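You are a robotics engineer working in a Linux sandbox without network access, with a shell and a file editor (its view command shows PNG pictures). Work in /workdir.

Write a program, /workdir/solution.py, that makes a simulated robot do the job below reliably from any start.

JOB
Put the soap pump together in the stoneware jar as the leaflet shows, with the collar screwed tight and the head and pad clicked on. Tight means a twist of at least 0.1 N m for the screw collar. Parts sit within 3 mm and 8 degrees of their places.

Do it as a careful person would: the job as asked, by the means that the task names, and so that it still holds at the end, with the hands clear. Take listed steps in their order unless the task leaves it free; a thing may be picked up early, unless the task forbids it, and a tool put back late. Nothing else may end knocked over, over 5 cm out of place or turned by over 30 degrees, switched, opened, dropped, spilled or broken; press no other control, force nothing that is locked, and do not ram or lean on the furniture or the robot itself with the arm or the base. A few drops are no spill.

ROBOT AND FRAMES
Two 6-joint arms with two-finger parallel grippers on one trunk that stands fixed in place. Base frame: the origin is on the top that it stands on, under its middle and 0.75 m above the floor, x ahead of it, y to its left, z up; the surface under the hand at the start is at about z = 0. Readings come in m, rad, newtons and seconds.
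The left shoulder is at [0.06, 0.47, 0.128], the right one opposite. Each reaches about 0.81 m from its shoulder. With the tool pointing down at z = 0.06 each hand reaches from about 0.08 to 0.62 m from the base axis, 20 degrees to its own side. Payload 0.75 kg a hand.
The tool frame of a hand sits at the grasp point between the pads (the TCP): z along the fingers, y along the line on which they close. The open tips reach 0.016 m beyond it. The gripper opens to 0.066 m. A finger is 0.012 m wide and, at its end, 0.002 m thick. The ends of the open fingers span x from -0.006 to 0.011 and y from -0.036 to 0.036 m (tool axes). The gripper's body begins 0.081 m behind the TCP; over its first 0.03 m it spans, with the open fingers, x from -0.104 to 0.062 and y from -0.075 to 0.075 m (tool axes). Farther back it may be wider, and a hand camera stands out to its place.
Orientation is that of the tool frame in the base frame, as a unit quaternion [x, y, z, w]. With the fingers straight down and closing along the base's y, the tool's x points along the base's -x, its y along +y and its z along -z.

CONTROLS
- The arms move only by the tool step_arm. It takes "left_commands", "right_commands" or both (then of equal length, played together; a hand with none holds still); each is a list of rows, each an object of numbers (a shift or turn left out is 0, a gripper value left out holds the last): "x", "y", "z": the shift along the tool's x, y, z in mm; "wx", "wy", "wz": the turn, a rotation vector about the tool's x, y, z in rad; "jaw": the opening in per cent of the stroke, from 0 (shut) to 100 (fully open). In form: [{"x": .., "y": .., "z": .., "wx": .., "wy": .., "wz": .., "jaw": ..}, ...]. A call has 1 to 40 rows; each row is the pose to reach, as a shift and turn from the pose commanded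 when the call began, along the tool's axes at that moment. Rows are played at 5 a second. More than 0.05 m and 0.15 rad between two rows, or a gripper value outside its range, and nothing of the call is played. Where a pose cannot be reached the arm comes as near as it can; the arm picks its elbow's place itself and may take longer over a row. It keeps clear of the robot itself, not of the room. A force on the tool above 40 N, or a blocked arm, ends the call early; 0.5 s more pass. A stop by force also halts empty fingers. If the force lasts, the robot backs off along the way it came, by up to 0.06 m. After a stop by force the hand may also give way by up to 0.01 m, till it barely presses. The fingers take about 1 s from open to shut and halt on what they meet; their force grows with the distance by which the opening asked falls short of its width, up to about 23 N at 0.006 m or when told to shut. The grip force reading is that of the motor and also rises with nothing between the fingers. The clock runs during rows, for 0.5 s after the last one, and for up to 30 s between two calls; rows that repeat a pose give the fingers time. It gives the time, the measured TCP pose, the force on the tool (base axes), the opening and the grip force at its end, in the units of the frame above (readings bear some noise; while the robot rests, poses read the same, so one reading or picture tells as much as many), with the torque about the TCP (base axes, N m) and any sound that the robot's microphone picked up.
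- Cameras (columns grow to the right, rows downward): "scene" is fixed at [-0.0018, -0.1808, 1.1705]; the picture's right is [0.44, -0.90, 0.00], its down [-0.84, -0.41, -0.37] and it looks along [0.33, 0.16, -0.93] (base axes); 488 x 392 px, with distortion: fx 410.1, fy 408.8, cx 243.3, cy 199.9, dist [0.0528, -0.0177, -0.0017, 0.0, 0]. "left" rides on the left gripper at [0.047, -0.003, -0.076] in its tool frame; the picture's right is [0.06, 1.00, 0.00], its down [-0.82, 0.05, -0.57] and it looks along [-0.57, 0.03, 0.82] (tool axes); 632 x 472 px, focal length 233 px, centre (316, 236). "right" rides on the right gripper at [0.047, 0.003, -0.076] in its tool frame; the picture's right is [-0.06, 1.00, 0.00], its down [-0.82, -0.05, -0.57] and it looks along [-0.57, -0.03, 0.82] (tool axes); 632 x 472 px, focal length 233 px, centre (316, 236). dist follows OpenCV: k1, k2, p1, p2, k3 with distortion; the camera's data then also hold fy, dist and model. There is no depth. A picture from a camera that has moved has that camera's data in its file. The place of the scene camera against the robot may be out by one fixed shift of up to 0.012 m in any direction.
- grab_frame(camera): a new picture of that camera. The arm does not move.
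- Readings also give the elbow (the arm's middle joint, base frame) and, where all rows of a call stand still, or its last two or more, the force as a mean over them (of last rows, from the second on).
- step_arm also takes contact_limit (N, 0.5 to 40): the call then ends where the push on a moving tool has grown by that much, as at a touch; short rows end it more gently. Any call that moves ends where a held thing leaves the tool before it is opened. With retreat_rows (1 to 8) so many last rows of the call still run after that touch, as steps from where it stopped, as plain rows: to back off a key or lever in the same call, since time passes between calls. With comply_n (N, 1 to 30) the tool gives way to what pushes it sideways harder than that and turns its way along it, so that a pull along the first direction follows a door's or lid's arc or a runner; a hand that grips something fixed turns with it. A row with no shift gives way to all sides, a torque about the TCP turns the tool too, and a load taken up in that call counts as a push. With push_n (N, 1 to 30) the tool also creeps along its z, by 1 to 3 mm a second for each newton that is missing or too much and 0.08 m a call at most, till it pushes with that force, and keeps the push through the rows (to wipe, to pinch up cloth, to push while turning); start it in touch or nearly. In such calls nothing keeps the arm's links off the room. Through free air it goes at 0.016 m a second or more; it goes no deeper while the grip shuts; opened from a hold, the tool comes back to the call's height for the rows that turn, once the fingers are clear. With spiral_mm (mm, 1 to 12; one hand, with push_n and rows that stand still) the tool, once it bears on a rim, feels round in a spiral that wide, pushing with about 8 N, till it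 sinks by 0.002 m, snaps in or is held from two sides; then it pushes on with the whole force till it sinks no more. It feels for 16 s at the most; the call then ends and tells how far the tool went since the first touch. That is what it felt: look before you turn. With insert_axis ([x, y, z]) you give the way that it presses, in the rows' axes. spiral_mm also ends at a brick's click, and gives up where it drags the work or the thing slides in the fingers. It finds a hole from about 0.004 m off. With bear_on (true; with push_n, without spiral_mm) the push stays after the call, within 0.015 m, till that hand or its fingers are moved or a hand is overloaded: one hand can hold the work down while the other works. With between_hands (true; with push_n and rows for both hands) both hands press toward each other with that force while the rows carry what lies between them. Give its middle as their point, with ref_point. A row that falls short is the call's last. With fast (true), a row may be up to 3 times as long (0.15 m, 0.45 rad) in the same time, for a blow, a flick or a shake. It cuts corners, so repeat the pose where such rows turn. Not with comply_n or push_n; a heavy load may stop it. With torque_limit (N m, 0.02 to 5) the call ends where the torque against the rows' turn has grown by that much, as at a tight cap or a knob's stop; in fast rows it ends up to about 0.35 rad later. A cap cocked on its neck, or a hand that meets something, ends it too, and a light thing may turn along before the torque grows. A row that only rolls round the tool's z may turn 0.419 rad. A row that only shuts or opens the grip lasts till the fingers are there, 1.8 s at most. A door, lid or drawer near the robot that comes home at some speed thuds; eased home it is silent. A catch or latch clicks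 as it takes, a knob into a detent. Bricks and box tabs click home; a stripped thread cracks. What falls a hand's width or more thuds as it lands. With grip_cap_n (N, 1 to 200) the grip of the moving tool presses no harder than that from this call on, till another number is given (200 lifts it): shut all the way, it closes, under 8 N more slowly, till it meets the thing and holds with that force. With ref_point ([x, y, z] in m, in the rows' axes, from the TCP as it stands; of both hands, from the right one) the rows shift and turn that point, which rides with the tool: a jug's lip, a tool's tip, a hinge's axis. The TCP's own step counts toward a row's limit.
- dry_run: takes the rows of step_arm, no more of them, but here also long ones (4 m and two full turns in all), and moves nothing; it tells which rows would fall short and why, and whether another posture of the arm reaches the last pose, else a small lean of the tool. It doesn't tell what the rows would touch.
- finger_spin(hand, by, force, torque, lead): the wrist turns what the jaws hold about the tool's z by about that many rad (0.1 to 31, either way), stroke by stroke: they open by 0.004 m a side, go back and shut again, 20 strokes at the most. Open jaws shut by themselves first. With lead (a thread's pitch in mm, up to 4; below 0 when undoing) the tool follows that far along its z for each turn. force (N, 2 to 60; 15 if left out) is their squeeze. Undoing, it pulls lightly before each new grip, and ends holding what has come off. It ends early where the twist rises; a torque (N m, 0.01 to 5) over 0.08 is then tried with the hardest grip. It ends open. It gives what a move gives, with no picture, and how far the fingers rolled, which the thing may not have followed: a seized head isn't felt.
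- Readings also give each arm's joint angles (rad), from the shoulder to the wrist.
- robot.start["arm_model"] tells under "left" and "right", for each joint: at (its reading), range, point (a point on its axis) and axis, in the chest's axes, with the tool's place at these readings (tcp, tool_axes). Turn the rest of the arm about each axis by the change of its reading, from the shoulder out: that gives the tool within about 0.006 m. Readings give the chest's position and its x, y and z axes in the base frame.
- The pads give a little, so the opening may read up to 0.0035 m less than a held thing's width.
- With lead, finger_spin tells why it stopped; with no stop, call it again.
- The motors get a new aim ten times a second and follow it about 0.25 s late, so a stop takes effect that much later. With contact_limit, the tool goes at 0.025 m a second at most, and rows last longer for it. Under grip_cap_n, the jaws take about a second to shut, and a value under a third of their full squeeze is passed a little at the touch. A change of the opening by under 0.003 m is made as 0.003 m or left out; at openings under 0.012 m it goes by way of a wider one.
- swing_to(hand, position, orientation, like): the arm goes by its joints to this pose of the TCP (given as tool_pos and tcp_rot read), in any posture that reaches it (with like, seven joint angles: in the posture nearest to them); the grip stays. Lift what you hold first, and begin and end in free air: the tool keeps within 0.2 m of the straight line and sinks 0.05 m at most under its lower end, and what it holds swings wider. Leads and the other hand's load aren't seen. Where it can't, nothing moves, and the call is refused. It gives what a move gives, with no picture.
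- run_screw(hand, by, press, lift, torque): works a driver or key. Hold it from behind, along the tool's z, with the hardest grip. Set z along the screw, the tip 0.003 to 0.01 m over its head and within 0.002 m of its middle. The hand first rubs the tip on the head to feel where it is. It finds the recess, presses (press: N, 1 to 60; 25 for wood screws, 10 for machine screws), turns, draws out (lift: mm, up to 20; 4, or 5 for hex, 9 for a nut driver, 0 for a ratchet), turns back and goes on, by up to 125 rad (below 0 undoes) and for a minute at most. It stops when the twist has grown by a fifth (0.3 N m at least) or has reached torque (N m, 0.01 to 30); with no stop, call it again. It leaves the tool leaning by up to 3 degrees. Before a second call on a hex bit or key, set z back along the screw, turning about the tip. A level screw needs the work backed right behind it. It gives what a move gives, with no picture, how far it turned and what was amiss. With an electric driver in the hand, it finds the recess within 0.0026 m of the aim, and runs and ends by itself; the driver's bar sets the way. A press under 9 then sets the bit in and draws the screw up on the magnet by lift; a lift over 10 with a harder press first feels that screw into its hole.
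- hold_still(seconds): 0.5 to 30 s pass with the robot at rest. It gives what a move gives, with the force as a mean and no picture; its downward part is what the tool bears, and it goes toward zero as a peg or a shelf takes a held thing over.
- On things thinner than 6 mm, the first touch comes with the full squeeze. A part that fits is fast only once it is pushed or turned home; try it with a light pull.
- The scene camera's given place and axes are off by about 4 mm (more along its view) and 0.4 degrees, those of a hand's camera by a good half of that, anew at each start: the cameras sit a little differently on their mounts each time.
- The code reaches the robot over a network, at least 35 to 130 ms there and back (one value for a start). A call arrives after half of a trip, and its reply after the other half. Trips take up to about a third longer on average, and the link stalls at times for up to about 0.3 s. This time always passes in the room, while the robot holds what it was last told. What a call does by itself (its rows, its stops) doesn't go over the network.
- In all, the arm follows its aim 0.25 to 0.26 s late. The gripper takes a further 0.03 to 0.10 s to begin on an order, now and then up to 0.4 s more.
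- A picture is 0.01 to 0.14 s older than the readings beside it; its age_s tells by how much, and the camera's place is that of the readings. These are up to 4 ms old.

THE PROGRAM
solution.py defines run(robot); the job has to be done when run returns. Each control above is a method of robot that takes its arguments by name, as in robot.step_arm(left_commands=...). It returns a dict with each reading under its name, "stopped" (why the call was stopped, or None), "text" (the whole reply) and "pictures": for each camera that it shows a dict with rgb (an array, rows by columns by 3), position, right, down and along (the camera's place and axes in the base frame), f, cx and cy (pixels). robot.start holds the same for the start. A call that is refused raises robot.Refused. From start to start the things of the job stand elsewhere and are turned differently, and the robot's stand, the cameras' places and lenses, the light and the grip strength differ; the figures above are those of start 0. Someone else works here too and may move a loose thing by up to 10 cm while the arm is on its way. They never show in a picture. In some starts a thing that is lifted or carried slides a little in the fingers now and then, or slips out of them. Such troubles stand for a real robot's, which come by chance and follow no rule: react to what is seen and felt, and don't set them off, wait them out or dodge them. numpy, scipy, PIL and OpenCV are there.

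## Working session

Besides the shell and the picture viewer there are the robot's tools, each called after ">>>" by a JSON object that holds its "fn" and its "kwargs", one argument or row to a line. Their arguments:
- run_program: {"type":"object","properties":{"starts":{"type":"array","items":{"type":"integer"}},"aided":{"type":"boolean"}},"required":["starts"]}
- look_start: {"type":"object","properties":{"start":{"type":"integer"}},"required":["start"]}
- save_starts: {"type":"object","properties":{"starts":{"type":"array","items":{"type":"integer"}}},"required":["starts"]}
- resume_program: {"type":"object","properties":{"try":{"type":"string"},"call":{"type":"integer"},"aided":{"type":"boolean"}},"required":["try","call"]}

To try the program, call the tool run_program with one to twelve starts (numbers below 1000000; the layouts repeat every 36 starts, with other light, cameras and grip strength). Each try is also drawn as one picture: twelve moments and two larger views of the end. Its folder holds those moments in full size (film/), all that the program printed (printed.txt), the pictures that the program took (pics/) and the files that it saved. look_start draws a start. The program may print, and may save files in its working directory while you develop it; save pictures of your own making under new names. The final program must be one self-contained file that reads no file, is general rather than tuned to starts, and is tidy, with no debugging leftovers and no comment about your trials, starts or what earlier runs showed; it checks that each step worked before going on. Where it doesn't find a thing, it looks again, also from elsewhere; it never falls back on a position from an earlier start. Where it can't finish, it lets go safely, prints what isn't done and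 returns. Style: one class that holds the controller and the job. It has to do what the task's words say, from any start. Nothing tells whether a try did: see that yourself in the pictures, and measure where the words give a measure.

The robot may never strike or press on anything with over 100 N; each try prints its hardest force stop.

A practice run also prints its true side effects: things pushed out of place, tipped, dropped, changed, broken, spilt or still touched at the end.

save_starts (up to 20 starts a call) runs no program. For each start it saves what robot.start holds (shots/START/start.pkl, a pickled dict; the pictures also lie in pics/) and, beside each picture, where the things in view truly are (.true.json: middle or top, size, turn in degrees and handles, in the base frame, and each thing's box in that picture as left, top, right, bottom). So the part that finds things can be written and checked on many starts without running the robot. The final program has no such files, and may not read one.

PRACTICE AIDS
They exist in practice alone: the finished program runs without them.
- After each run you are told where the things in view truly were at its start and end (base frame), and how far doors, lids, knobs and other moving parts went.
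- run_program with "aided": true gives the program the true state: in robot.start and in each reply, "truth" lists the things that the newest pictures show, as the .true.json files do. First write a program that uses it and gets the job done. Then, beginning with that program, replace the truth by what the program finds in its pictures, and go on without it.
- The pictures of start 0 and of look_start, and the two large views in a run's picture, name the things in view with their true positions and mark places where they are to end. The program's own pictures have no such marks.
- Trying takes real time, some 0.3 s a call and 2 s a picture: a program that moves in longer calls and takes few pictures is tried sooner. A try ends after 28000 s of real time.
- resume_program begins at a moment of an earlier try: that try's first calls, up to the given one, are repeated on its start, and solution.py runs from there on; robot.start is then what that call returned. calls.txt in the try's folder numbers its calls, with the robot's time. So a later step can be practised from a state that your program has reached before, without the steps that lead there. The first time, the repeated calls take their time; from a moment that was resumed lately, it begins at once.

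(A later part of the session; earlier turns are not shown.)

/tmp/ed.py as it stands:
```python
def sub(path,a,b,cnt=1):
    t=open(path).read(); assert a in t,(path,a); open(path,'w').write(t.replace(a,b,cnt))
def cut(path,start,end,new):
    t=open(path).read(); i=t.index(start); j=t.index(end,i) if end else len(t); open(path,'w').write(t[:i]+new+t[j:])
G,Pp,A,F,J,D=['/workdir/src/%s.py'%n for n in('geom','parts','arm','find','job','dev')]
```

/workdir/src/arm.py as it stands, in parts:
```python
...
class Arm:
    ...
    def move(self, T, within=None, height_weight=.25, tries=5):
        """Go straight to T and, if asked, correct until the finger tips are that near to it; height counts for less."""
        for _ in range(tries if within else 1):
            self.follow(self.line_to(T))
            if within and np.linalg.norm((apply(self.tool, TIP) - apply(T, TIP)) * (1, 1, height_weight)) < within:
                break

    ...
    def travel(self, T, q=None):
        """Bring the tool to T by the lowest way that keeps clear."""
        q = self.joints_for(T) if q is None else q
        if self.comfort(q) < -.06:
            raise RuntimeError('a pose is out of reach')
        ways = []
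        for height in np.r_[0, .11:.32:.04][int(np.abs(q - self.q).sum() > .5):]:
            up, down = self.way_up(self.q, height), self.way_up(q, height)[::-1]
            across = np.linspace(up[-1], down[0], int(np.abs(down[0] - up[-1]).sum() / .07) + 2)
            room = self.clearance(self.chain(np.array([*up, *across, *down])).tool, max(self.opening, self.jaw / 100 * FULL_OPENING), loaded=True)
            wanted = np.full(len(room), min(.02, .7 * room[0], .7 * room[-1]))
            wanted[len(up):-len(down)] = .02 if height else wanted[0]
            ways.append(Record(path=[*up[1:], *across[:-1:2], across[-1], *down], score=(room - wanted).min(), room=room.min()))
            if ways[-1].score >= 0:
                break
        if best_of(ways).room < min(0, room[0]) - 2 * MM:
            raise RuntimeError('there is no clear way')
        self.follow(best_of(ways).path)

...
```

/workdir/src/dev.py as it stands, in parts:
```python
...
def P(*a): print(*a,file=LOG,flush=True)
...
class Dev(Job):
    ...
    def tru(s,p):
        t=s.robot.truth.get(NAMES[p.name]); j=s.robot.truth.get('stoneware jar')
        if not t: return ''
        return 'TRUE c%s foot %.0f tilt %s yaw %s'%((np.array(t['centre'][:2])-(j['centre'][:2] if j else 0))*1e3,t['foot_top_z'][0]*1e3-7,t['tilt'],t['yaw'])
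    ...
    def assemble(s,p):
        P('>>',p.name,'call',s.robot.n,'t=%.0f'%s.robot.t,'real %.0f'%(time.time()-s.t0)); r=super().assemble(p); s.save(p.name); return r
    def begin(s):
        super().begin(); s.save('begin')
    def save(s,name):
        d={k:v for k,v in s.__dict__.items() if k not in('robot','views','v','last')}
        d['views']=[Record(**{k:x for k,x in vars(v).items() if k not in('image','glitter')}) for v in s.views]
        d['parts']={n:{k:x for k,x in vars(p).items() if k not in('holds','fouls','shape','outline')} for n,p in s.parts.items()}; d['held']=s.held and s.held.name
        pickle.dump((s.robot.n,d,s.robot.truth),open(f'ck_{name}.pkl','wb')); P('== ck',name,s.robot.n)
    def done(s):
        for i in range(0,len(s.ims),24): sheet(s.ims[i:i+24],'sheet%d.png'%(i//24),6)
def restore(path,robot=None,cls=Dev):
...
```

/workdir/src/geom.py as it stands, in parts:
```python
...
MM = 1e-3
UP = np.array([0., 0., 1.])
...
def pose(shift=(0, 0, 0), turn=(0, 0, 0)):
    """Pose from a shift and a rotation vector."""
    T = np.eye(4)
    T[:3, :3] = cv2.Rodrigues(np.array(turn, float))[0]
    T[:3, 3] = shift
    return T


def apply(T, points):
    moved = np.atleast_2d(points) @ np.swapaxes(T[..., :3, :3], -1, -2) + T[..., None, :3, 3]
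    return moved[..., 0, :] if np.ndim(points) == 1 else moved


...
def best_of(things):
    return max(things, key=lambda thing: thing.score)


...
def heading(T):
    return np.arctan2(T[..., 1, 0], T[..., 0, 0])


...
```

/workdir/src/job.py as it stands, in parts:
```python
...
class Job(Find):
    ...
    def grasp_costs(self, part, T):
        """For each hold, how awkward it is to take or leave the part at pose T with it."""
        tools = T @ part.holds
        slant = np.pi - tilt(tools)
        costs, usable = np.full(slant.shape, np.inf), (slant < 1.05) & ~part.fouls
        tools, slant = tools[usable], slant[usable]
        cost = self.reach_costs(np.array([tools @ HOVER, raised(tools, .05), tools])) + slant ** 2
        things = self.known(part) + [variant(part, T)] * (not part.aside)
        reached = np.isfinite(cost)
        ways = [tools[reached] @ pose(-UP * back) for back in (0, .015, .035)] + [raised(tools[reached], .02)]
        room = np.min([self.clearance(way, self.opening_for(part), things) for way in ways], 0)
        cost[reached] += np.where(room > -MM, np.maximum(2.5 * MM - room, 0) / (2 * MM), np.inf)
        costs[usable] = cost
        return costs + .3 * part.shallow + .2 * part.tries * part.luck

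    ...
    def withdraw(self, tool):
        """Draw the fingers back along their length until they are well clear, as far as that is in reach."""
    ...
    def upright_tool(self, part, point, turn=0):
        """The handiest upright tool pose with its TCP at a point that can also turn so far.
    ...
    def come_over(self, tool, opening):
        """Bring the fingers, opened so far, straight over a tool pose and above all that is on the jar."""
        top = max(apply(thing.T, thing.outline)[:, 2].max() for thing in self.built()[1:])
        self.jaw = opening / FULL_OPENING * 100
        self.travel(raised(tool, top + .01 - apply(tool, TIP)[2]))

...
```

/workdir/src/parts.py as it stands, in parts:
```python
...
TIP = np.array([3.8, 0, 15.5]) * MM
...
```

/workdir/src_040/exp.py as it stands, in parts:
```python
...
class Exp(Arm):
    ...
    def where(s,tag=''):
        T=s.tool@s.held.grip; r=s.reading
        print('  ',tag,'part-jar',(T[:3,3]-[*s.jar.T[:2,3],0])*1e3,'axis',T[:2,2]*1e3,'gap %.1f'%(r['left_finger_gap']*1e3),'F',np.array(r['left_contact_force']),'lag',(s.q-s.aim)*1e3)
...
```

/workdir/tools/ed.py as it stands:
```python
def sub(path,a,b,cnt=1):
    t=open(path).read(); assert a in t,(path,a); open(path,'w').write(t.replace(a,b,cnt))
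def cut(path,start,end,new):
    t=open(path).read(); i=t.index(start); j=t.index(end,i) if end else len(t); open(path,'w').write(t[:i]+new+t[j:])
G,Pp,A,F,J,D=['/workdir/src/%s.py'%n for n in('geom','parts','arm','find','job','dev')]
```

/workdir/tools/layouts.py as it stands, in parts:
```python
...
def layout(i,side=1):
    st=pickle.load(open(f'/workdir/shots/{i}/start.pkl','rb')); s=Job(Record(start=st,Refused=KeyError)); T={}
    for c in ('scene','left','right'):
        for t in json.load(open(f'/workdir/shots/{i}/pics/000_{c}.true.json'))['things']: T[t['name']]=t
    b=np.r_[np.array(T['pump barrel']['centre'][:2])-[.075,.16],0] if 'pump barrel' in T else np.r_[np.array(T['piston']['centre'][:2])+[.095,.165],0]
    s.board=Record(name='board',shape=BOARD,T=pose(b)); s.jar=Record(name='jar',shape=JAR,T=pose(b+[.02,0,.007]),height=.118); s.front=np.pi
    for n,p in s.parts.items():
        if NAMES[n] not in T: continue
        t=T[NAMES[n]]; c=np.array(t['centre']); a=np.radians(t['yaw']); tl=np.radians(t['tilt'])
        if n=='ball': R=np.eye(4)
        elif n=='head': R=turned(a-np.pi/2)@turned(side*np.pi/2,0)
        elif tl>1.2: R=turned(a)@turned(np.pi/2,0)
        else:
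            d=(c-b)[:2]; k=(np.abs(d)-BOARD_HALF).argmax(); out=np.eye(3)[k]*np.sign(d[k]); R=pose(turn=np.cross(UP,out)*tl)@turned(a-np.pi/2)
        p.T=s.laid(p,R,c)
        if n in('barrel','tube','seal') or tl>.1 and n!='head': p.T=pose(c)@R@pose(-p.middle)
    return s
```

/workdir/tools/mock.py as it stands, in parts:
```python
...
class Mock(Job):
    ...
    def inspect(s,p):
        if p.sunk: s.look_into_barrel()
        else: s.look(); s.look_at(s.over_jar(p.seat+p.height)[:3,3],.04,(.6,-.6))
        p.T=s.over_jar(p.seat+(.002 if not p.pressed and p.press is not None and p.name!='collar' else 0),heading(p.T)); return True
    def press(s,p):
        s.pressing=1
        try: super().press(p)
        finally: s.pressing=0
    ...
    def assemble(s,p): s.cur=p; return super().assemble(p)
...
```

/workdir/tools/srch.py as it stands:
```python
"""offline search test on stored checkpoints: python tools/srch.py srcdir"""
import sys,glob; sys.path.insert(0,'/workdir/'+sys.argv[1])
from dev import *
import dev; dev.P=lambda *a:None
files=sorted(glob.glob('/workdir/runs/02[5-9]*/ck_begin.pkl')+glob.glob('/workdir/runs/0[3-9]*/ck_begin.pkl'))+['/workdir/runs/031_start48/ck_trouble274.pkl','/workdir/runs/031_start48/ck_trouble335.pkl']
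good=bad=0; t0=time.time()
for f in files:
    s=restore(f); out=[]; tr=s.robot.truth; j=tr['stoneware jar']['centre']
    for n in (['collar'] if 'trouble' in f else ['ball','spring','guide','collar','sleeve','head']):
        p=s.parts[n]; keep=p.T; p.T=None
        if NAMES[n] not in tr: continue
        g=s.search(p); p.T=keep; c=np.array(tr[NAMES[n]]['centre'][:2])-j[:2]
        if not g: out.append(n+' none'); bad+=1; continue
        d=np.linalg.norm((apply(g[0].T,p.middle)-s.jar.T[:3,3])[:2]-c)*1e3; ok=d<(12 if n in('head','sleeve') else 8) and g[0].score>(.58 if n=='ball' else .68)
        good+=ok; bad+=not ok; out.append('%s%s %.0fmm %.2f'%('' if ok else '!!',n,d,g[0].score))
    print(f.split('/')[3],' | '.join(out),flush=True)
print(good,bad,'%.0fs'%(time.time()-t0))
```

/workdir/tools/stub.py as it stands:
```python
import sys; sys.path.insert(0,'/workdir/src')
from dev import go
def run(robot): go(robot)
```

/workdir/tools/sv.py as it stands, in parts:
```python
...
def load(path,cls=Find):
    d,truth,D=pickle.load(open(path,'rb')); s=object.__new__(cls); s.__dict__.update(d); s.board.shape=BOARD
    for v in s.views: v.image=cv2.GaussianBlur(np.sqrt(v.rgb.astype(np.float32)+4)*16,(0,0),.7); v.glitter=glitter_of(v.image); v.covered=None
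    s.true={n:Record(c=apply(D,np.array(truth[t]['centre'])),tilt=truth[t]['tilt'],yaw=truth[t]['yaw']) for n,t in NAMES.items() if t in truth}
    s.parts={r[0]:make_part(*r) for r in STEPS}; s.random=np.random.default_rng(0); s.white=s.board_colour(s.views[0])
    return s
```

View /workdir/view/a.png

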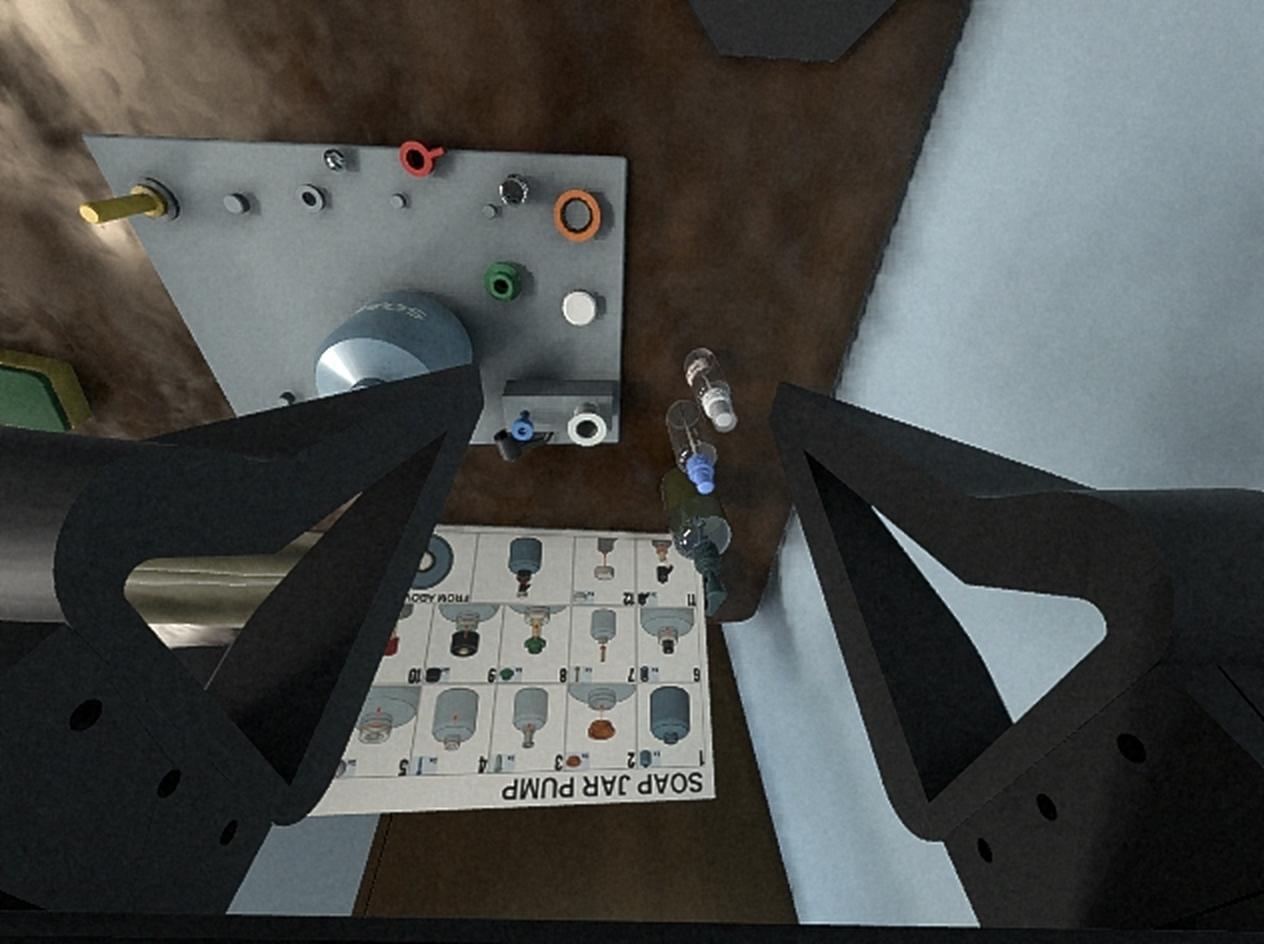

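```bash
cd /workdir; export OMP_NUM_THREADS=1 OPENBLAS_NUM_THREADS=1; python - <<'EOF'
import sys,glob,pickle; sys.path.insert(0,'/workdir/src')
from job import *
for f in sorted(glob.glob('/workdir/runs/02[5-9]*/ck_begin.pkl')+glob.glob('/workdir/runs/0[3-9]*/ck_begin.pkl')):
    n,d,t=pickle.load(open(f,'rb')); T=d['parts']['head']['T']; h=t.get('spout head')
    if T is not None and h: print(f.split('/')[3],h['yaw'],h['tilt'],'spout',np.degrees(heading(T)).round(),'axis',np.degrees(np.arctan2(T[1,2],T[0,2])).round(),'y up',T[2,1].round(2), (apply(T,np.array([.019,0,.0165]))*1e3).round(),h['centre'])
EOF
```

```text
025_start1 21.0 90 spout 21.0 axis -69.0 y up 0.98 [447.  68.  17.] [0.454, 0.069, 0.016]
025_start29 -31.0 71 spout -105.0 axis 165.0 y up 0.96 [448. 260.  15.] [0.448, 0.258, 0.015]
026_start5 -131.0 90 spout -129.0 axis 140.0 y up 0.99 [440. 268.  16.] [0.431, 0.26, 0.016]
027_start39 179.0 90 spout -179.0 axis 91.0 y up 1.0 [431. 141.  12.] [0.438, 0.135, 0.012]
027_start58 62.0 89 spout 61.0 axis -29.0 y up 0.94 [491. 256.  14.] [0.492, 0.256, 0.013]
031_start36 45.0 90 spout 44.0 axis -46.0 y up 0.94 [505.   1.  14.] [0.504, -0.007, 0.013]
031_start48 -64.0 90 spout -61.0 axis -152.0 y up 0.98 [521.  78.   9.] [0.519, 0.085, 0.009]
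031_start50 -178.0 90 spout -177.0 axis 93.0 y up 1.0 [436. 104.  13.] [0.439, 0.109, 0.012]
031_start51 82.0 90 spout 84.0 axis -6.0 y up 0.98 [420.  54.  16.] [0.415, 0.045, 0.016]
```

```bash
cd /workdir; export OMP_NUM_THREADS=1 OPENBLAS_NUM_THREADS=1; sed -i "s/R=turned(a-np.pi\/2)@turned(side\*np.pi\/2,0)/R=turned(a)@turned(np.pi\/2,0)@turned(-.2)/" tools/layouts.py; (timeout 570 python tools/mock.py 0 18 > /tmp/m0.txt 2>&1 &  timeout 570 python tools/mock.py 18 36 > /tmp/m1.txt 2>&1; wait); cat /tmp/m0.txt /tmp/m1.txt | cut -c1-200 | sed 's/rows.*[0-9]s //'
```

```text
0  ba30 sp15 gu15 co15 sl15 he120 stage:head he75
1  ba30 he75
2  ba30 sp15 he75
3  ba15 sp30 gu30 sl15 he90
4  ba15 sp45 co45 he75
5  ba15 sl15 he60
6  ba30 sp15 sl15 he75
7  sp75 gu15 he60
8  sp15 sl15 he90
9  ba15 sl15 he75
10  ba30 co45 sl15 he90
11  ba15 sp30 co30 sl15 he75
12  ba15 sp75 co15 sl15 he105 stage:head he60
13  ba15 sp75 sl15 he75
14  ba15 sp15 co15 sl60 he90
15  ba30 sp60 co15 he90
16  sp15 sl15 he60
17  ba15 sp30 co15 sl15 he105 stage:head he75
18  sp15 sl15 he75
19  ba15 sp15 sl15 he60
20  ba15 sp15 gu15 co30 sl30 he75
21 ['ball'] ba30 sp60 sl15 he45
22 ['ball'] ba30 co45 sl15 he90
23  ba15 sp75 co15 sl15 he90
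24  ba30 gu30 sl15 he75
25  ba15 gu15 he60
26  ba15 sp15 co15 sl15 he45
27  ba30 co15 he90
28  ba15 sp15 gu30 sl15 he45
29  ba15 sp75 co15 sl15 he90
30  sp15 gu15 co30 he75
31  gu15 co45 he75
32  ba15 sp15 co15 sl15 he60
33  ba30 sp30 sl15 he75
34  sp15 gu15 sl45 he90
35  ba30 sl15 he90
```

```bash
cd /workdir; export OMP_NUM_THREADS=1 OPENBLAS_NUM_THREADS=1; cat > /tmp/e3.py <<'EOF'
import sys; sys.path.insert(0,'tools')
from ed import *
sub(A,"if best_of(ways).room < min(0, room[0]) - 2 * MM:","if best_of(ways).room < min(0, room[0]) - 4 * MM:")
sub(J,"np.where(room > -MM, np.maximum(2.5 * MM - room, 0) / (2 * MM), np.inf)","np.where(room > -np.clip(part.tries, 1, 4) * MM, np.maximum(2.5 * MM - room, 0) / (2 * MM), np.inf)")
sub(D,'''r=super().assemble(p); s.save(p.name); return r
''','''r=super().assemble(p); s.save(p.name)
        if os.path.exists('/workdir/EXP') and os.getcwd().endswith('start'+open('/workdir/EXP').read().strip()) and p.name not in s.exps:
            s.exps.append(p.name); P('EXP',p.name)
            if p.name in('barrel','guide','sleeve'): s.press(p); s.inspect(p)
            if p.name=='piston':
                t=s.upright_tool(p,apply(p.T,UP*.056))@pose(-TIP); w=t[:3,1]
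                s.come_over(pose(-w*.015)@t,0); s.move(pose(-w*.015)@t); s.move(pose(w*.012)@t); s.withdraw(s.tool); P('  knocked',s.tru(p)); super().assemble(p)
        return r
    exps=[]
''')
EOF
python /tmp/e3.py; echo 4 > EXP; (timeout 570 python tools/srch.py src > /tmp/m0.txt 2>&1 &  timeout 570 python tools/mock.py 0 30 2 > /tmp/m1.txt 2>&1; wait); cat /tmp/m0.txt; cat /tmp/m1.txt | cut -c1-200 | sed 's/rows.*[0-9]s //' | grep "FAIL\|!!"; wc -l /tmp/m1.txt
```

```text
025_start1 ball 0mm 0.79 | spring 4mm 0.76 | guide 0mm 0.91 | collar 1mm 1.12 | sleeve 1mm 1.05 | head 1mm 0.72
025_start29 ball 0mm 0.76 | spring 1mm 0.82 | guide 0mm 0.94 | collar 1mm 0.87 | sleeve 1mm 0.96 | head 1mm 0.84
026_start12 ball 1mm 0.91 | spring 2mm 0.97 | guide 2mm 1.04 | collar 2mm 1.03 | sleeve 1mm 1.04 | head 2mm 0.82
026_start5 ball 1mm 0.75 | spring 2mm 0.80 | guide 1mm 0.85 | collar 1mm 0.89 | sleeve 1mm 0.91 | head 1mm 0.75
027_start39 ball 0mm 0.82 | spring 1mm 1.02 | guide 1mm 1.02 | collar 1mm 1.01 | sleeve 1mm 1.03 | head 2mm 0.88
027_start58 ball 2mm 0.59 | spring 0mm 0.77 | guide 1mm 0.82 | collar 1mm 0.84 | sleeve 1mm 0.91 | head 2mm 0.74
031_start36 ball 0mm 0.75 | spring 1mm 0.93 | guide 1mm 0.90 | collar 2mm 0.99 | sleeve 1mm 0.97 | head 2mm 0.74
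031_start48 ball 1mm 0.87 | spring 2mm 0.85 | guide 1mm 0.97 | collar 1mm 0.94 | sleeve 1mm 1.04 | head 3mm 0.76
031_start50 ball 3mm 0.65 | spring 1mm 0.98 | guide 0mm 0.96 | collar 1mm 1.14 | sleeve 1mm 1.01 | head 2mm 0.76
031_start51 ball 1mm 0.82 | spring 1mm 0.90 | guide 1mm 0.99 | collar 2mm 0.94 | sleeve 0mm 0.99 | head 0mm 0.84
031_start48 collar 2mm 0.83
031_start48 collar 2mm 0.77
62 0 292s
30 /tmp/m1.txt
```

```bash
cd /workdir; cp tools/stub.py solution.py
```

```text
(no output)
```

>>> {"fn": "run_program", "kwargs": {
  "starts": [4,21,48,19],
  "aided": true
}}

```text
start 4: the program ran to its end; ended at 1139 s after 393 calls; force stops 0; side effects: none; picture: runs/041_start4/film.png
truly, at the start (base frame, m): neck seal middle [0.265, 0.325, 0.013], turned -90.0 degrees; pump barrel middle [0.435, 0.33, 0.039], turned -90.0 degrees; dip tube middle [0.435, 0.27, 0.04], turned -90.0 degrees; valve ball middle [0.212, 0.237, 0.007], turned 124.0 degrees; pump spring middle [0.208, 0.015, 0.009], turned -92.0 degrees; piston middle [0.265, 0.005, 0.038], turned -90.0 degrees; guide ring middle [0.265, 0.255, 0.017], turned -90.0 degrees; lock sleeve middle [0.21, 0.138, 0.007], turned -50.0 degrees; screw collar middle [0.504, 0.074, 0.019], turned 68.0 degrees; spout head middle [0.512, 0.173, 0.01], turned 19.0 degrees; thumb pad middle [0.34, 0.325, 0.013], turned -90.0 degrees; bottle cap middle [0.3, -0.33, 0.081], turned -85.0 degrees; bottle cap middle [0.39, -0.335, 0.081], turned -95.0 degrees; white spray button middle [0.399, 0.446, 0.109], slid to -0.0 (shut 0.0, open 0.005); spray hood middle [0.399, 0.446, 0.106], turned -25.0 degrees; blue spray button middle [0.461, 0.436, 0.124], slid to -0.0 (shut 0.0, open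 0.005)
truly, at the end (base frame, m): pump barrel middle [0.38, 0.17, 0.101], turned -100.0 degrees; pump spring middle [0.208, 0.015, 0.009], turned -92.0 degrees; piston middle [0.265, 0.005, 0.038], turned -87.0 degrees; guide ring middle [0.265, 0.255, 0.017], turned -90.0 degrees; lock sleeve middle [0.21, 0.138, 0.007], turned -50.0 degrees; screw collar middle [0.504, 0.074, 0.019], turned 68.0 degrees; bottle cap middle [0.3, -0.33, 0.081], turned -85.0 degrees; bottle cap middle [0.39, -0.335, 0.081], turned -95.0 degrees; stoneware jar middle [0.38, 0.17, 0.066], turned -90.0 degrees; medium travel bottle middle [0.3, -0.33, 0.043], turned -85.0 degrees; medium travel bottle middle [0.39, -0.335, 0.043], turned -95.0 degrees; parts board middle [0.36, 0.17, 0.022], turned -90.0 degrees; jar lid middle [0.29, -0.2, 0.029], turned 0.0 degrees; travel jar middle [0.29, -0.2, 0.016], turned 0.0 degrees; funnel middle [0.495, -0.32, 0.038], turned 110.0 degrees; dosing cup middle [0.495, -0.08, 0.024], turned -70.0 degrees
truly, parts that move: white spray button slides from 0 (shut) to 5 (open) mm: -0 at the start, -0 to -0 on the way, -0 at the end; blue spray button slides from 0 (shut) to 5 (open) mm: -0 at the start, -0 to -0 on the way, -0 at the end; soap pump slides from 0 (shut) to 11 (open) mm: -0 at the start, -0 to -0 on the way, -0 at the end; pump swivel turns from 0 (shut) to 360 (open) degrees: 0 at the start, 0 to 0 on the way, 0 at the end
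Trying again, as the ball was not found.
Trying again, as the spring could not be picked up.
Trying again, as the spring could not be picked up.
Trying again, as the spring could not be picked up.
Trying again, as the spring could not be picked up.
Trying again, as the spring could not be picked up.
Trying again, as the spring could not be picked up.
Trying again, as the spring could not be picked up.
Trying again, as the spring could not be picked up.
Trying again, as the spring could not be picked up.
Trying again, as the spring could not be picked up.
Trying again, as the spring could not be picked up.
Trying again, as the spring could not be picked up.
Giving up, as the spring could not be built in.
Not done, or not seen to be home: spring, piston, guide, collar, sleeve, head, pad.

start 21: the program ran to its end; ended at 945 s after 263 calls; force stops 0; side effects: none; picture: runs/041_start21/film.png
truly, at the start (base frame, m): neck seal middle [0.215, 0.325, 0.013], turned -90.0 degrees; pump barrel middle [0.385, 0.33, 0.039], turned -90.0 degrees; dip tube middle [0.385, 0.27, 0.04], turned -90.0 degrees; pump spring middle [0.16, -0.026, 0.009], turned 114.0 degrees; piston middle [0.215, 0.005, 0.038], turned -90.0 degrees; guide ring middle [0.194, 0.194, 0.017], turned -88.0 degrees; lock sleeve middle [0.168, 0.14, 0.011], turned -97.0 degrees; screw collar middle [0.303, 0.04, 0.021], turned 35.0 degrees; spout head middle [0.384, 0.016, 0.019], turned -54.0 degrees; thumb pad middle [0.29, 0.325, 0.013], turned -90.0 degrees; blue spray button middle [0.411, 0.436, 0.124], slid to -0.0 (shut 0.0, open 0.005); white spray button middle [0.349, 0.446, 0.109], slid to -0.0 (shut 0.0, open 0.005); spray hood middle [0.349, 0.446, 0.106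], turned -25.0 degrees; spray top middle [0.411, 0.436, 0.061], turned 20.0 degrees; spray top middle [0.349, 0.446, 0.053], turned -25.0 degrees; soap pump middle [0.512, 0.451, 0.163], slid to -0.0 (shut 0.0, open 0.011)
truly, at the end (base frame, m): pump spring middle [0.16, -0.026, 0.009], turned 114.0 degrees; piston middle [0.215, 0.005, 0.038], turned -90.0 degrees; guide ring middle [0.194, 0.194, 0.017], turned -88.0 degrees; lock sleeve middle [0.168, 0.14, 0.011], turned -97.0 degrees; screw collar middle [0.303, 0.04, 0.021], turned 35.0 degrees; spout head middle [0.383, 0.016, 0.019], turned 126.0 degrees; bottle cap middle [0.34, -0.335, 0.081], turned -95.0 degrees; bottle cap middle [0.25, -0.33, 0.081], turned -85.0 degrees; stoneware jar middle [0.33, 0.17, 0.066], turned -90.0 degrees; medium travel bottle middle [0.34, -0.335, 0.043], turned -95.0 degrees; medium travel bottle middle [0.25, -0.33, 0.043], turned -85.0 degrees; dosing cup middle [0.445, -0.08, 0.024], turned -70.0 degrees; parts board middle [0.31, 0.17, 0.022], turned -90.0 degrees; jar lid middle [0.24, -0.2, 0.029], turned 0.0 degrees; funnel middle [0.445, -0.32, 0.038], turned 110.0 degrees; sponge middle [0.37, -0.2, 0.016]
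truly, parts that move: blue spray button slides from 0 (shut) to 5 (open) mm: -0 at the start, -0 to -0 on the way, -0 at the end; white spray button slides from 0 (shut) to 5 (open) mm: -0 at the start, -0 to -0 on the way, -0 at the end; soap pump slides from 0 (shut) to 11 (open) mm: -0 at the start, -0 to -0 on the way, -0 at the end; pump swivel turns from 0 (shut) to 360 (open) degrees: 0 at the start, 0 to 0 on the way, 0 at the end
Trying again, as the spring could not be picked up.
Trying again, as the spring could not be picked up.
Trying again, as the spring could not be picked up.
Trying again, as the spring could not be picked up.
Trying again, as the spring cannot be grasped where it lies.
Trying again, as the spring cannot be grasped where it lies.
Trying again, as the spring cannot be grasped where it lies.
Trying again, as the spring cannot be grasped where it lies.
Trying again, as the spring cannot be grasped where it lies.
Trying again, as the spring cannot be grasped where it lies.
Trying again, as the spring cannot be grasped where it lies.
Trying again, as the spring cannot be grasped where it lies.
Giving up, as the spring could not be built in.
Not done, or not seen to be home: spring, piston, guide, collar, sleeve, head, pad.

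start 48: the program ran to its end; ended at 1270 s after 533 calls; force stops 0; side effects: none; picture: runs/041_start48/film.png
truly, at the start (base frame, m): neck seal middle [0.265, 0.325, 0.013], turned -90.0 degrees; pump barrel middle [0.435, 0.33, 0.039], turned -90.0 degrees; dip tube middle [0.435, 0.27, 0.04], turned -90.0 degrees; valve ball middle [0.303, 0.235, 0.014], turned 108.0 degrees; pump spring middle [0.2, 0.045, 0.01], turned 90.0 degrees; piston middle [0.265, 0.005, 0.038], turned -90.0 degrees; guide ring middle [0.228, 0.264, 0.017], turned 92.0 degrees; lock sleeve middle [0.285, 0.169, 0.014], turned -73.0 degrees; screw collar middle [0.385, -0.021, 0.021], turned -14.0 degrees; spout head middle [0.519, 0.085, 0.009], turned -64.0 degrees; thumb pad middle [0.34, 0.325, 0.013], turned -90.0 degrees; bottle cap middle [0.3, -0.33, 0.081], turned -85.0 degrees; blue spray button middle [0.461, 0.436, 0.124], slid to -0.0 (shut 0.0, open 0.005); bottle cap middle [0.39, -0.335, 0.081], turned -95.0 degrees; stoneware jar middle [0.38, 0.17, 0.066], turned -90.0 degrees; spray top middle [0.461, 0.436, 0.061], turned 20.0 degrees
truly, at the end (base frame, m): guide ring middle [0.382, 0.168, 0.137], turned 57.0 degrees; lock sleeve middle [0.376, 0.169, 0.154], turned -88.0 degrees; screw collar middle [0.383, 0.168, 0.126], turned 12.0 degrees; spout head middle [0.363, 0.169, 0.178], turned -90.0 degrees; thumb pad middle [0.382, 0.169, 0.194], turned -122.0 degrees; stoneware jar middle [0.383, 0.168, 0.066], turned -89.0 degrees; bottle cap middle [0.3, -0.33, 0.081], turned -85.0 degrees; parts board middle [0.36, 0.17, 0.022], turned -90.0 degrees; bottle cap middle [0.39, -0.335, 0.081], turned -95.0 degrees; spray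 top middle [0.461, 0.436, 0.061], turned 20.0 degrees; medium travel bottle middle [0.3, -0.33, 0.043], turned -85.0 degrees; medium travel bottle middle [0.39, -0.335, 0.043], turned -95.0 degrees; soap pump middle [0.562, 0.451, 0.163], slid to -0.0 (shut 0.0, open 0.011); pump swivel middle [0.558, 0.451, 0.143], turned to 0.0 degrees (shut 0.0, open 360.0); tall spray bottle middle [0.461, 0.436, 0.053], turned 20.0 degrees; pump collar middle [0.558, 0.451, 0.075], turned -3.0 degrees
truly, parts that move: blue spray button slides from 0 (shut) to 5 (open) mm: -0 at the start, -0 to -0 on the way, -0 at the end; white spray button slides from 0 (shut) to 5 (open) mm: -0 at the start, -0 to -0 on the way, -0 at the end; soap pump slides from 0 (shut) to 11 (open) mm: -0 at the start, -0 to -0 on the way, -0 at the end; pump swivel turns from 0 (shut) to 360 (open) degrees: 0 at the start, 0 to 0 on the way, 0 at the end
The soap pump is put together.

start 19: the program ran to its end; ended at 1211 s after 517 calls; force stops 0; side effects: none; picture: runs/041_start19/film.png
truly, at the start (base frame, m): neck seal middle [0.215, 0.325, 0.013], turned -90.0 degrees; pump barrel middle [0.385, 0.33, 0.039], turned -90.0 degrees; dip tube middle [0.385, 0.27, 0.04], turned -90.0 degrees; valve ball middle [0.119, 0.236, 0.007], turned -87.0 degrees; pump spring middle [0.408, -0.005, 0.021], turned -63.0 degrees; piston middle [0.215, 0.005, 0.038], turned -90.0 degrees; guide ring middle [0.24, 0.262, 0.017], turned -85.0 degrees; lock sleeve middle [0.218, 0.161, 0.014], turned 134.0 degrees; screw collar middle [0.295, 0.015, 0.021], turned -90.0 degrees; spout head middle [0.293, 0.08, 0.016], turned 20.0 degrees; thumb pad middle [0.29, 0.325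, 0.013], turned -90.0 degrees; blue spray button middle [0.411, 0.436, 0.124], slid to -0.0 (shut 0.0, open 0.005); soap pump middle [0.512, 0.451, 0.163], slid to -0.0 (shut 0.0, open 0.011); white spray button middle [0.349, 0.446, 0.109], slid to -0.0 (shut 0.0, open 0.005); spray hood middle [0.349, 0.446, 0.106], turned -25.0 degrees; pump swivel middle [0.508, 0.451, 0.143], turned to 0.0 degrees (shut 0.0, open 360.0)
truly, at the end (base frame, m): guide ring middle [0.33, 0.17, 0.137], turned -155.0 degrees; lock sleeve middle [0.324, 0.171, 0.154], turned -96.0 degrees; screw collar middle [0.33, 0.17, 0.126], turned 100.0 degrees; spout head middle [0.31, 0.169, 0.178], turned -87.0 degrees; thumb pad middle [0.329, 0.17, 0.194], turned -130.0 degrees; stoneware jar middle [0.33, 0.17, 0.066], turned -90.0 degrees; bottle cap middle [0.34, -0.335, 0.081], turned -95.0 degrees; bottle cap middle [0.25, -0.33, 0.081], turned -85.0 degrees; parts board middle [0.31, 0.17, 0.022], turned -90.0 degrees; medium travel bottle middle [0.34, -0.335, 0.043], turned -95.0 degrees; medium travel bottle middle [0.25, -0.33, 0.043], turned -85.0 degrees; blue spray button middle [0.411, 0.436, 0.124], slid to -0.0 (shut 0.0, open 0.005); white spray button middle [0.349, 0.446, 0.109], slid to -0.0 (shut 0.0, open 0.005); spray hood middle [0.349, 0.446, 0.106], turned -25.0 degrees; spray top middle [0.411, 0.436, 0.061], turned 20.0 degrees; spray top middle [0.349, 0.446, 0.053], turned -25.0 degrees
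truly, parts that move: blue spray button slides from 0 (shut) to 5 (open) mm: -0 at the start, -0 to -0 on the way, -0 at the end; soap pump slides from 0 (shut) to 11 (open) mm: -0 at the start, -0 to -0 on the way, -0 at the end; white spray button slides from 0 (shut) to 5 (open) mm: -0 at the start, -0 to -0 on the way, -0 at the end; pump swivel turns from 0 (shut) to 360 (open) degrees: 0 at the start, 0 to 0 on the way, 0 at the end
The soap pump is put together.
```

```bash
cd /workdir; grep -v "^== \|^  mouth\|^     bore" runs/041_start4/log.txt | cut -c1-200 | sed -n 1,95p
```

```text
  mount [-0.1  2.7 -0.9]
     search seal 69+56=97
  located seal [-115.9  154.5    0.4] tilt 1 looks +0 3s TRUE c[-115.  155.] foot 0 tilt 0 yaw -90.0
     search barrel 64+40=84 35+28=43 32+22=39 34+11=35
  located barrel [ 52.9 159.8   0.4] tilt 1 looks +0 17s TRUE c[ 55. 160.] foot 0 tilt 0 yaw -90.0
     search tube 59+64=91
  located tube [54.1 99.4  0.1] tilt 1 looks +0 3s TRUE c[ 55. 100.] foot 0 tilt 0 yaw -90.0
     search piston 64+48=87 32+32=39 34+27=38 34+28=38
  located piston [-114.8 -165.7    0.4] tilt 1 looks +0 7s TRUE c[-115. -165.] foot 0 tilt 0 yaw -90.0
     search guide 58+59=87 30+12=23
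  located guide [-115.9   85.     0.5] tilt 3 looks +0 4s TRUE c[-115.   85.] foot 0 tilt 0 yaw -90.0
     search sleeve 78+68=111
  located sleeve [-166.7  -28.8   -6.7] tilt 1 looks +0 5s TRUE c[-170.  -32.] foot -7 tilt 0 yaw -50.0
     search pad 64+62=95 31+24=36 24+21=27 30+5=24
  located pad [-41.  154.4   0.4] tilt 2 looks +0 10s TRUE c[-40. 155.] foot 0 tilt 0 yaw -90.0
     search ball 58+23=68 56+25=68 38+52=64 49+29=62
     search ball 47+51=73 56+22=67 56+22=66 48+29=62
  located ball [-168.8   65.9   -7. ] tilt 0 looks +1 30s TRUE c[-168.   67.] foot -7 tilt 0 yaw 124.0
     search spring 55+59=82 43+12=46 37+10=39 33+11=36
  located spring [-157.3 -157.4    2.5] tilt 86 looks +0 5s TRUE c[-172. -155.] foot -9 tilt 90 yaw -92.0
     search collar 67+64=98 33+42=51
  located collar [121.4 -95.8  -1.3] tilt 15 looks +0 2s TRUE c[124. -96.] foot -9 tilt 14 yaw 68.0
     search head 60+71=93 32+32=46 27+46=45 35+24=42
  located head [112.9  -9.5  14.6] tilt 110 looks +0 17s TRUE c[132.   3.] foot -21 tilt 110 yaw 19.0
>> seal call 19 t=93 real 172
  plan seal lean 0 slant 1 
  confirm seal True [-0.5 -1.  -0.4] tilt 0 0.60+0.67
  grasp gap 5.5 [-0.   0.   0.5] call 27
  in hand [-0.9  0.3  0.1] [ 0  0 -1] 0.60
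  led (0.6 -0.4) (0.3 -0.2) 0/4 0/4 4/7
  inspect seal True [ -0.3   0.4 114.4] tilt 5 yaw  0.68+0.50 n389 TRUE c[0. 0.] foot 112 tilt 4 yaw -100.0
  press seal call 40
      136.1@2 128.2@2 121.6@4 119.8@9 118.7@9 117.1@14 136.0@-4
  inspect seal True [ -0.2   0.4 110.8] tilt 2 yaw  0.66+0.54 n375 TRUE c[0. 0.] foot 110 tilt 1 yaw -101.0
EXP seal
>> barrel call 50 t=193 real 305
  plan barrel lean 0 slant 1 
  confirm barrel True [ 0.6 -0.5 -0.4] tilt 0 0.68+0.71
  grasp gap 34.3 [-0.3  0.  -0.3] call 56
  in hand [-0.6 -0.7  0.1] [1 0 0] 0.67
  led (-0.4 -0.6) (1.3 1.1) 4/4 9/9 14/14 19/19 24/24 30/29 36/34 39/39 44/44 49/49 54/54 55/56
  inspect barrel True [-0.4  0.3 63. ] tilt 0 yaw  0.66+0.33 n259 TRUE c[0. 1.] foot 62 tilt 1 yaw -101.0
EXP barrel
  press barrel call 77
      138.2@3 124.7@2 124.2@2 124.2@6 123.8@13 123.8@-0 124.0@-1 142.8@-3
  inspect barrel True [-0.7 -0.3 62.4] tilt 1 yaw  0.70+0.26 n262 TRUE c[0. 0.] foot 62 tilt 0 yaw -101.0
>> tube call 88 t=270 real 436
  plan tube lean 0 slant 1 
  confirm tube True [ 0.1 -0.  -0.1] tilt 0 0.65+0.41
  grasp gap 18.0 [0.3 0.  0.3] call 96
  in hand [-1.5 -0.5  0.2] [ 0 -1  0] 0.71
  led (1.4 -0.8) (-0.9 1.9) 3/4 8/9 16/14 20/19 26/24 30/29 36/34 40/39 45/44 50/49 55/54 59/59
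  inspect tube True TRUE c[-1.  0.] foot 15 tilt 1 yaw -110.0
EXP tube
>> ball call 116 t=321 real 506
  plan ball lean -15 slant 15 
  confirm ball False [0. 3. 0.] tilt 0 0.23+0.32
     search ball 33+42=44 38+1=29 24+7=18 18+-5=-10
     search ball 32+43=51 45+9=40 44+5=36 31+10=33
     search ball 26+42=46 45+19=45 29+10=32 24+17=31
     search ball 54+19=61 30+41=50 47+10=49 47+10=49
     search ball 54+14=60 29+40=49 43+1=42 34+14=41
     search ball 32+43=53 33+20=43 31+15=39 26+22=36
  located ball [-168.9   68.5   -7. ] tilt 0 looks +5 34s TRUE c[-168.   67.] foot -7 tilt 0 yaw 124.0
  plan ball lean -15 slant 15 
  confirm ball False [-0.1 -3.7 -0. ] tilt 0 0.27+0.33
     search ball 28+39=38 29+6=23 25+9=19 18+7=-3
     search ball 35+42=53 43+24=45 42+19=42 42+18=42
     search ball 30+46=53 34+10=37 26+15=32 27+-21=7
     search ball 54+20=61 36+41=56 50+11=53 50+10=53
     search ball 52+20=61 34+43=55 49+10=52 44+13=50
     search ball 52+21=63 52+17=60 34+43=55 37+10=41
     search ball 52+26=65 49+26=62 34+43=55 34+17=42
     search ball 52+13=58 51+12=57 34+43=55 33+17=41
     search ball 55+12=60 37+38=56 54+4=56 34+17=42
     search ball 52+12=57 37+39=56 42+11=45 33+17=41
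     search ball 57+3=58 37+39=56 42+11=45 34+17=42
     search ball 53+3=54 32+36=49 43+17=49 34+17=42
!! TROUBLE call 157 RuntimeError: the ball was not found < ['fetch', 'locate'] TRUE c[-168.   67.] foot -7 tilt 0 yaw 124.0
     search ball 34+43=55 52+1=53 48+10=52 33+17=41
     search ball 51+10=56 34+43=55 45+16=53 47+8=49
     search ball 53+11=58 50+11=56 33+43=54 34+17=41
     search ball 39+23=50 30+35=48 36+19=45 39+4=40
     search ball 29+36=47 31+23=42 38+4=39 28+19=37
     search ball 52+10=56 30+37=48 36+21=46 38+4=40
     search ball 39+45=61 57+3=58 32+21=42 38+4=40
  located ball [-168.9   66.5   -7. ] tilt 0 looks +6 62s TRUE c[-168.   67.] foot -7 tilt 0 yaw 124.0
  plan ball lean -15 slant 15 
  confirm ball True [ 0.5 -0.2  0. ] tilt 0 0.32+0.38
  grasp gap 12.3 [-2.  0.  3.] call 184
  in hand [-1.6  0.1 -0.1] [0 0 0] 0.65
  led (0.6 -1.0) (-1.4 0.9) (-2.4 -0.1) (-0.9 -0.6) 5/4
  inspect ball True TRUE c[0. 0.] foot 76 tilt 45 yaw 103.0
EXP ball
>> spring call 195 t=590 real 779
```

```bash
cd /workdir; grep -v "^== \|^  mouth\|^     bore" runs/041_start21/log.txt | cut -c1-200 | sed -n 1,85p
```

```text
  mount [ 1.  -0.1 -0.7]
     search seal 74+51=99
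  located seal [-114.3  155.4    0.4] tilt 2 looks +0 3s TRUE c[-115.  155.] foot 0 tilt 0 yaw -90.0
     search barrel 67+50=91 36+16=42 30+32=41
  located barrel [ 54.3 160.    0.4] tilt 1 looks +0 9s TRUE c[ 55. 160.] foot 0 tilt 0 yaw -90.0
     search tube 63+64=95
  located tube [ 54.9 100.6   0.1] tilt 1 looks +0 3s TRUE c[ 55. 100.] foot 0 tilt 0 yaw -90.0
     search piston 69+46=91
  located piston [-116.4 -165.3    0.1] tilt 0 looks +0 3s TRUE c[-115. -165.] foot 0 tilt 0 yaw -90.0
     search guide 65+64=96
  located guide [-136.5   24.5    0.2] tilt 1 looks +0 2s TRUE c[-136.   24.] foot -1 tilt 2 yaw -88.0
     search sleeve 75+66=106
  located sleeve [-155.   -30.4    1.3] tilt 23 looks +0 4s TRUE c[-162.  -30.] foot -9 tilt 24 yaw -97.0
     search pad 68+66=101
  located pad [-39.4 155.2   0.4] tilt 2 looks +0 2s TRUE c[-40. 155.] foot 0 tilt 0 yaw -90.0
     search ball 60+44=81 63+27=75 51+14=57 45+26=57
  located ball [-81.2 -42.5  -0. ] tilt 0 looks +0 2s TRUE c[-81. -43.] foot 0 tilt 0 yaw 84.0
     search spring 62+56=87 55+1=52 46+5=47 43+9=46
  located spring [-184.1 -201.2    2.5] tilt 88 looks +0 11s TRUE c[-170. -196.] foot -9 tilt 90 yaw 114.0
     search collar 85+79=123
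  located collar [ -28.1 -130.1    0.1] tilt 1 looks +0 1s TRUE c[ -27. -130.] foot 0 tilt 0 yaw 35.0
     search head 59+50=81 29+41=47 30+38=45 28+39=44
  located head [  50.5 -180.4   12. ] tilt 88 looks +0 12s TRUE c[  54. -154.] foot 0 tilt 90 yaw -54.0
>> seal call 18 t=61 real 132
  plan seal lean 0 slant 2 
  confirm seal True [-0.5 -0.8 -0.4] tilt 0 0.62+0.68
  grasp gap 5.7 [ 0.2  0.  -0.2] call 25
  in hand [-1.2 -0.  -0.2] [ 0  0 -1] 0.65
  led (0.5 -0.3) (0.1 0.8) (0.5 0.9) (-0.8 0.3) (0.0 0.5) 2/4 3/7
  inspect seal True [  0.5   0.2 115.6] tilt 1 yaw  0.70+0.55 n393 TRUE c[1. 0.] foot 114 tilt 1 yaw -38.0
  press seal call 40
      135.9@2 129.3@1 129.2@-0 123.5@3 121.9@5 120.7@11 117.4@14 137.2@-3
  inspect seal True [  0.3  -0.1 111.1] tilt 1 yaw  0.71+0.50 n380 TRUE c[0. 0.] foot 110 tilt 1 yaw -42.0
>> barrel call 51 t=169 real 274
  plan barrel lean 0 slant 1 
  confirm barrel True [ 0.7 -0.9 -0.4] tilt 0 0.67+0.65
  grasp gap 34.3 [-0.1  0.  -0.1] call 57
  in hand [ 0.6 -0.4 -0.3] [0 0 0] 0.67
  led (-0.9 0.6) (-0.3 1.6) 5/4 8/9 14/14 16/19 23/22 26/27 33/32 35/37 40/42 45/46 50/51 53/56 56/59
  inspect barrel True [-0.2 -0.5 63. ] tilt 0 yaw  0.71+0.33 n263 TRUE c[ 1. -1.] foot 62 tilt 1 yaw 176.0
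>> tube call 79 t=223 real 390
  plan tube lean 0 slant 1 
  confirm tube True [ 0.4 -0.6 -0.1] tilt 0 0.65+0.51
  grasp gap 17.9 [-0.6  0.  -1.2] call 88
  in hand [-0.8 -0.4  0.1] [ 0 -1  0] 0.80
  led (-0.4 0.2) (1.5 0.9) 4/3 7/8 13/13 19/18 22/23 27/28 33/33 40/38 44/43 48/48 53/53 58/58
  inspect tube True TRUE c[ 0. -1.] foot 15 tilt 1 yaw -83.0
>> ball call 108 t=287 real 478
  plan ball lean -30 slant 30 
  confirm ball True [-0. -1.  0.] tilt 0 0.46+0.28
  grasp gap 12.2 [-3.8 -0.   0.5] call 114
  in hand [-0.9 -0.1 -0. ] [0 0 0] 0.59
  led (0.4 1.7) (0.3 -0.0) 2/2
  inspect ball True TRUE c[ 1. -1.] foot 79 tilt 90 yaw 140.0
>> spring call 123 t=324 real 520
  plan spring lean 60 slant 28 
  confirm spring True [2.6 1.9 2.6] tilt 103 0.62+0.48
  plan spring lean 45 slant 32 
  confirm spring False [-0.8 -2.2  1.1] tilt 96 0.74+-0.00
     search spring 55+0=34 54+17=32 54+5=26 41+0=20
     search spring 59+58=84 70+6=60 47+33=51 58+-1=45
  located spring [-159.  -190.6    2.4] tilt 82 looks +1 12s TRUE c[-170. -196.] foot -9 tilt 90 yaw 114.0
  plan spring lean 60 slant 38 
  confirm spring True [1.7 1.6 0.2] tilt 97 0.67+0.29
  plan spring lean 45 slant 39 
  confirm spring False [20.8 10.9  5.4] tilt 88 0.63+0.03
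     search spring 70+-5=41 62+-6=39 58+20=38 62+-1=33
     search spring 51+13=46 41+31=45 36+34=41 48+1=36
     search spring 56+61=82 64+23=71 62+22=68 51+13=48
  located spring [-159.3 -188.7    6.6] tilt 102 looks +2 25s TRUE c[-170. -196.] foot -9 tilt 90 yaw 114.0
  plan spring lean 30 slant 48 
  confirm spring True [1.  0.9 1.6] tilt 103 0.48+0.31
  plan spring lean 30 slant 47 
  confirm spring True [-2.3 -3.2 -2.3] tilt 92 0.74+0.38
  plan spring lean 45 slant 43 
  confirm spring True [-3.4 -8.6 -0.1] tilt 92 0.41+0.24
!! TROUBLE call 145 RuntimeError: the spring could not be picked up < ['fetch'] TRUE c[-170. -196.] foot -9 tilt 90 yaw 114.0
  plan spring lean 60 slant 29 
  confirm spring True [4.9 9.8 2.1] tilt 101 0.62+0.49
  plan spring lean 30 slant 49 
  confirm spring False [-0.6 -1.  -1.8] tilt 93 0.69+0.05
     search spring 63+1=51 62+1=42 49+0=35 49+0=33
     cal 0.00 0
     search spring 57+9=49 48+4=29 44+-1=29 31+0=25
     search spring 55+58=81 51+14=45 38+35=43 42+24=42
```

```bash
cd /workdir; grep -v "^== \|^  mouth\|^     bore" runs/041_start4/log.txt | cut -c1-200 | sed -n 96,135p; ls runs/041_start4 runs/041_start21
```

```text
  plan spring lean 45 slant 49 
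  confirm spring True [-1.2 -0.2  0.1] tilt 94 0.72+0.47
  plan spring lean 45 slant 41 
  confirm spring True [ 0.2  0.3 -0.3] tilt 93 0.65+0.51
  plan spring lean 45 slant 42 
  confirm spring True [-0.2 -0.   0.1] tilt 94 0.68+0.55
  plan spring lean 45 slant 41 
  confirm spring True [-0.1  0.  -0.1] tilt 93 0.71+0.54
  plan spring lean 45 slant 42 
  confirm spring True [-0.1  0.  -0. ] tilt 93 0.67+0.50
  plan spring lean 45 slant 42 
  confirm spring True [ 0.1 -0.2  1. ] tilt 97 0.69+0.48
  plan spring lean 45 slant 38 
  confirm spring True [ 0.6 -0.   0.7] tilt 101 0.67+0.50
!! TROUBLE call 210 RuntimeError: the spring could not be picked up < ['fetch'] TRUE c[-172. -155.] foot -9 tilt 90 yaw -92.0
  plan spring lean 30 slant 49 
  confirm spring True [-0.2  0.2 -2.3] tilt 90 0.72+0.47
  plan spring lean 45 slant 45 
  confirm spring True [-0.7 -0.1  1.4] tilt 96 0.73+0.45
  plan spring lean 45 slant 39 
  confirm spring True [ 1.  -0.3  0.9] tilt 100 0.67+0.53
  plan spring lean 30 slant 50 
  confirm spring True [-0.7  0.2 -0.8] tilt 97 0.73+0.49
  plan spring lean 45 slant 38 
  confirm spring True [-0.1  0.5 -1.4] tilt 91 0.73+0.53
  plan spring lean 45 slant 44 
  confirm spring True [-0.4 -0.6  2.1] tilt 100 0.68+0.40
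  plan spring lean 30 slant 50 
  confirm spring True [ 0.4  0.1 -1.5] tilt 93 0.66+0.46
!! TROUBLE call 226 RuntimeError: the spring could not be picked up < ['fetch'] TRUE c[-172. -155.] foot -9 tilt 90 yaw -92.0
  plan spring lean 45 slant 42 
  confirm spring True [0.5 0.  1.2] tilt 99 0.68+0.49
  plan spring lean 45 slant 36 
  confirm spring True [ 0.   0.3 -1.6] tilt 92 0.69+0.55
  plan spring lean 45 slant 43 
  confirm spring True [ 0.  -0.1  0.5] tilt 94 0.69+0.48
  plan spring lean 45 slant 41 
  confirm spring True [ 0.2 -0.4  1.3] tilt 100 0.63+0.47
  plan spring lean 45 slant 35 
  confirm spring True [ 0.6  0.1 -0.5] tilt 97 0.59+0.58
runs/041_start21:
calls.txt
ck_ball.pkl
ck_barrel.pkl
ck_begin.pkl
ck_seal.pkl
ck_trouble145.pkl
ck_trouble177.pkl
ck_trouble205.pkl
ck_trouble241.pkl
ck_trouble247.pkl
ck_trouble249.pkl
ck_trouble251.pkl
ck_trouble253.pkl
ck_trouble255.pkl
ck_trouble257.pkl
ck_trouble259.pkl
ck_trouble261.pkl
ck_tube.pkl
film
film.png
log.txt
pics
printed.txt
sheet0.png
sheet1.png
solution.py

runs/041_start4:
calls.txt
ck_ball.pkl
ck_barrel.pkl
ck_begin.pkl
ck_seal.pkl
ck_trouble157.pkl
ck_trouble210.pkl
ck_trouble226.pkl
ck_trouble242.pkl
ck_trouble258.pkl
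ck_trouble274.pkl
ck_trouble290.pkl
ck_trouble307.pkl
ck_trouble324.pkl
ck_trouble342.pkl
ck_trouble358.pkl
ck_trouble374.pkl
ck_trouble390.pkl
ck_tube.pkl
film
film.png
log.txt
pics
printed.txt
sheet0.png
sheet1.png
sheet2.png
sheet3.png
sheet4.png
solution.py
```

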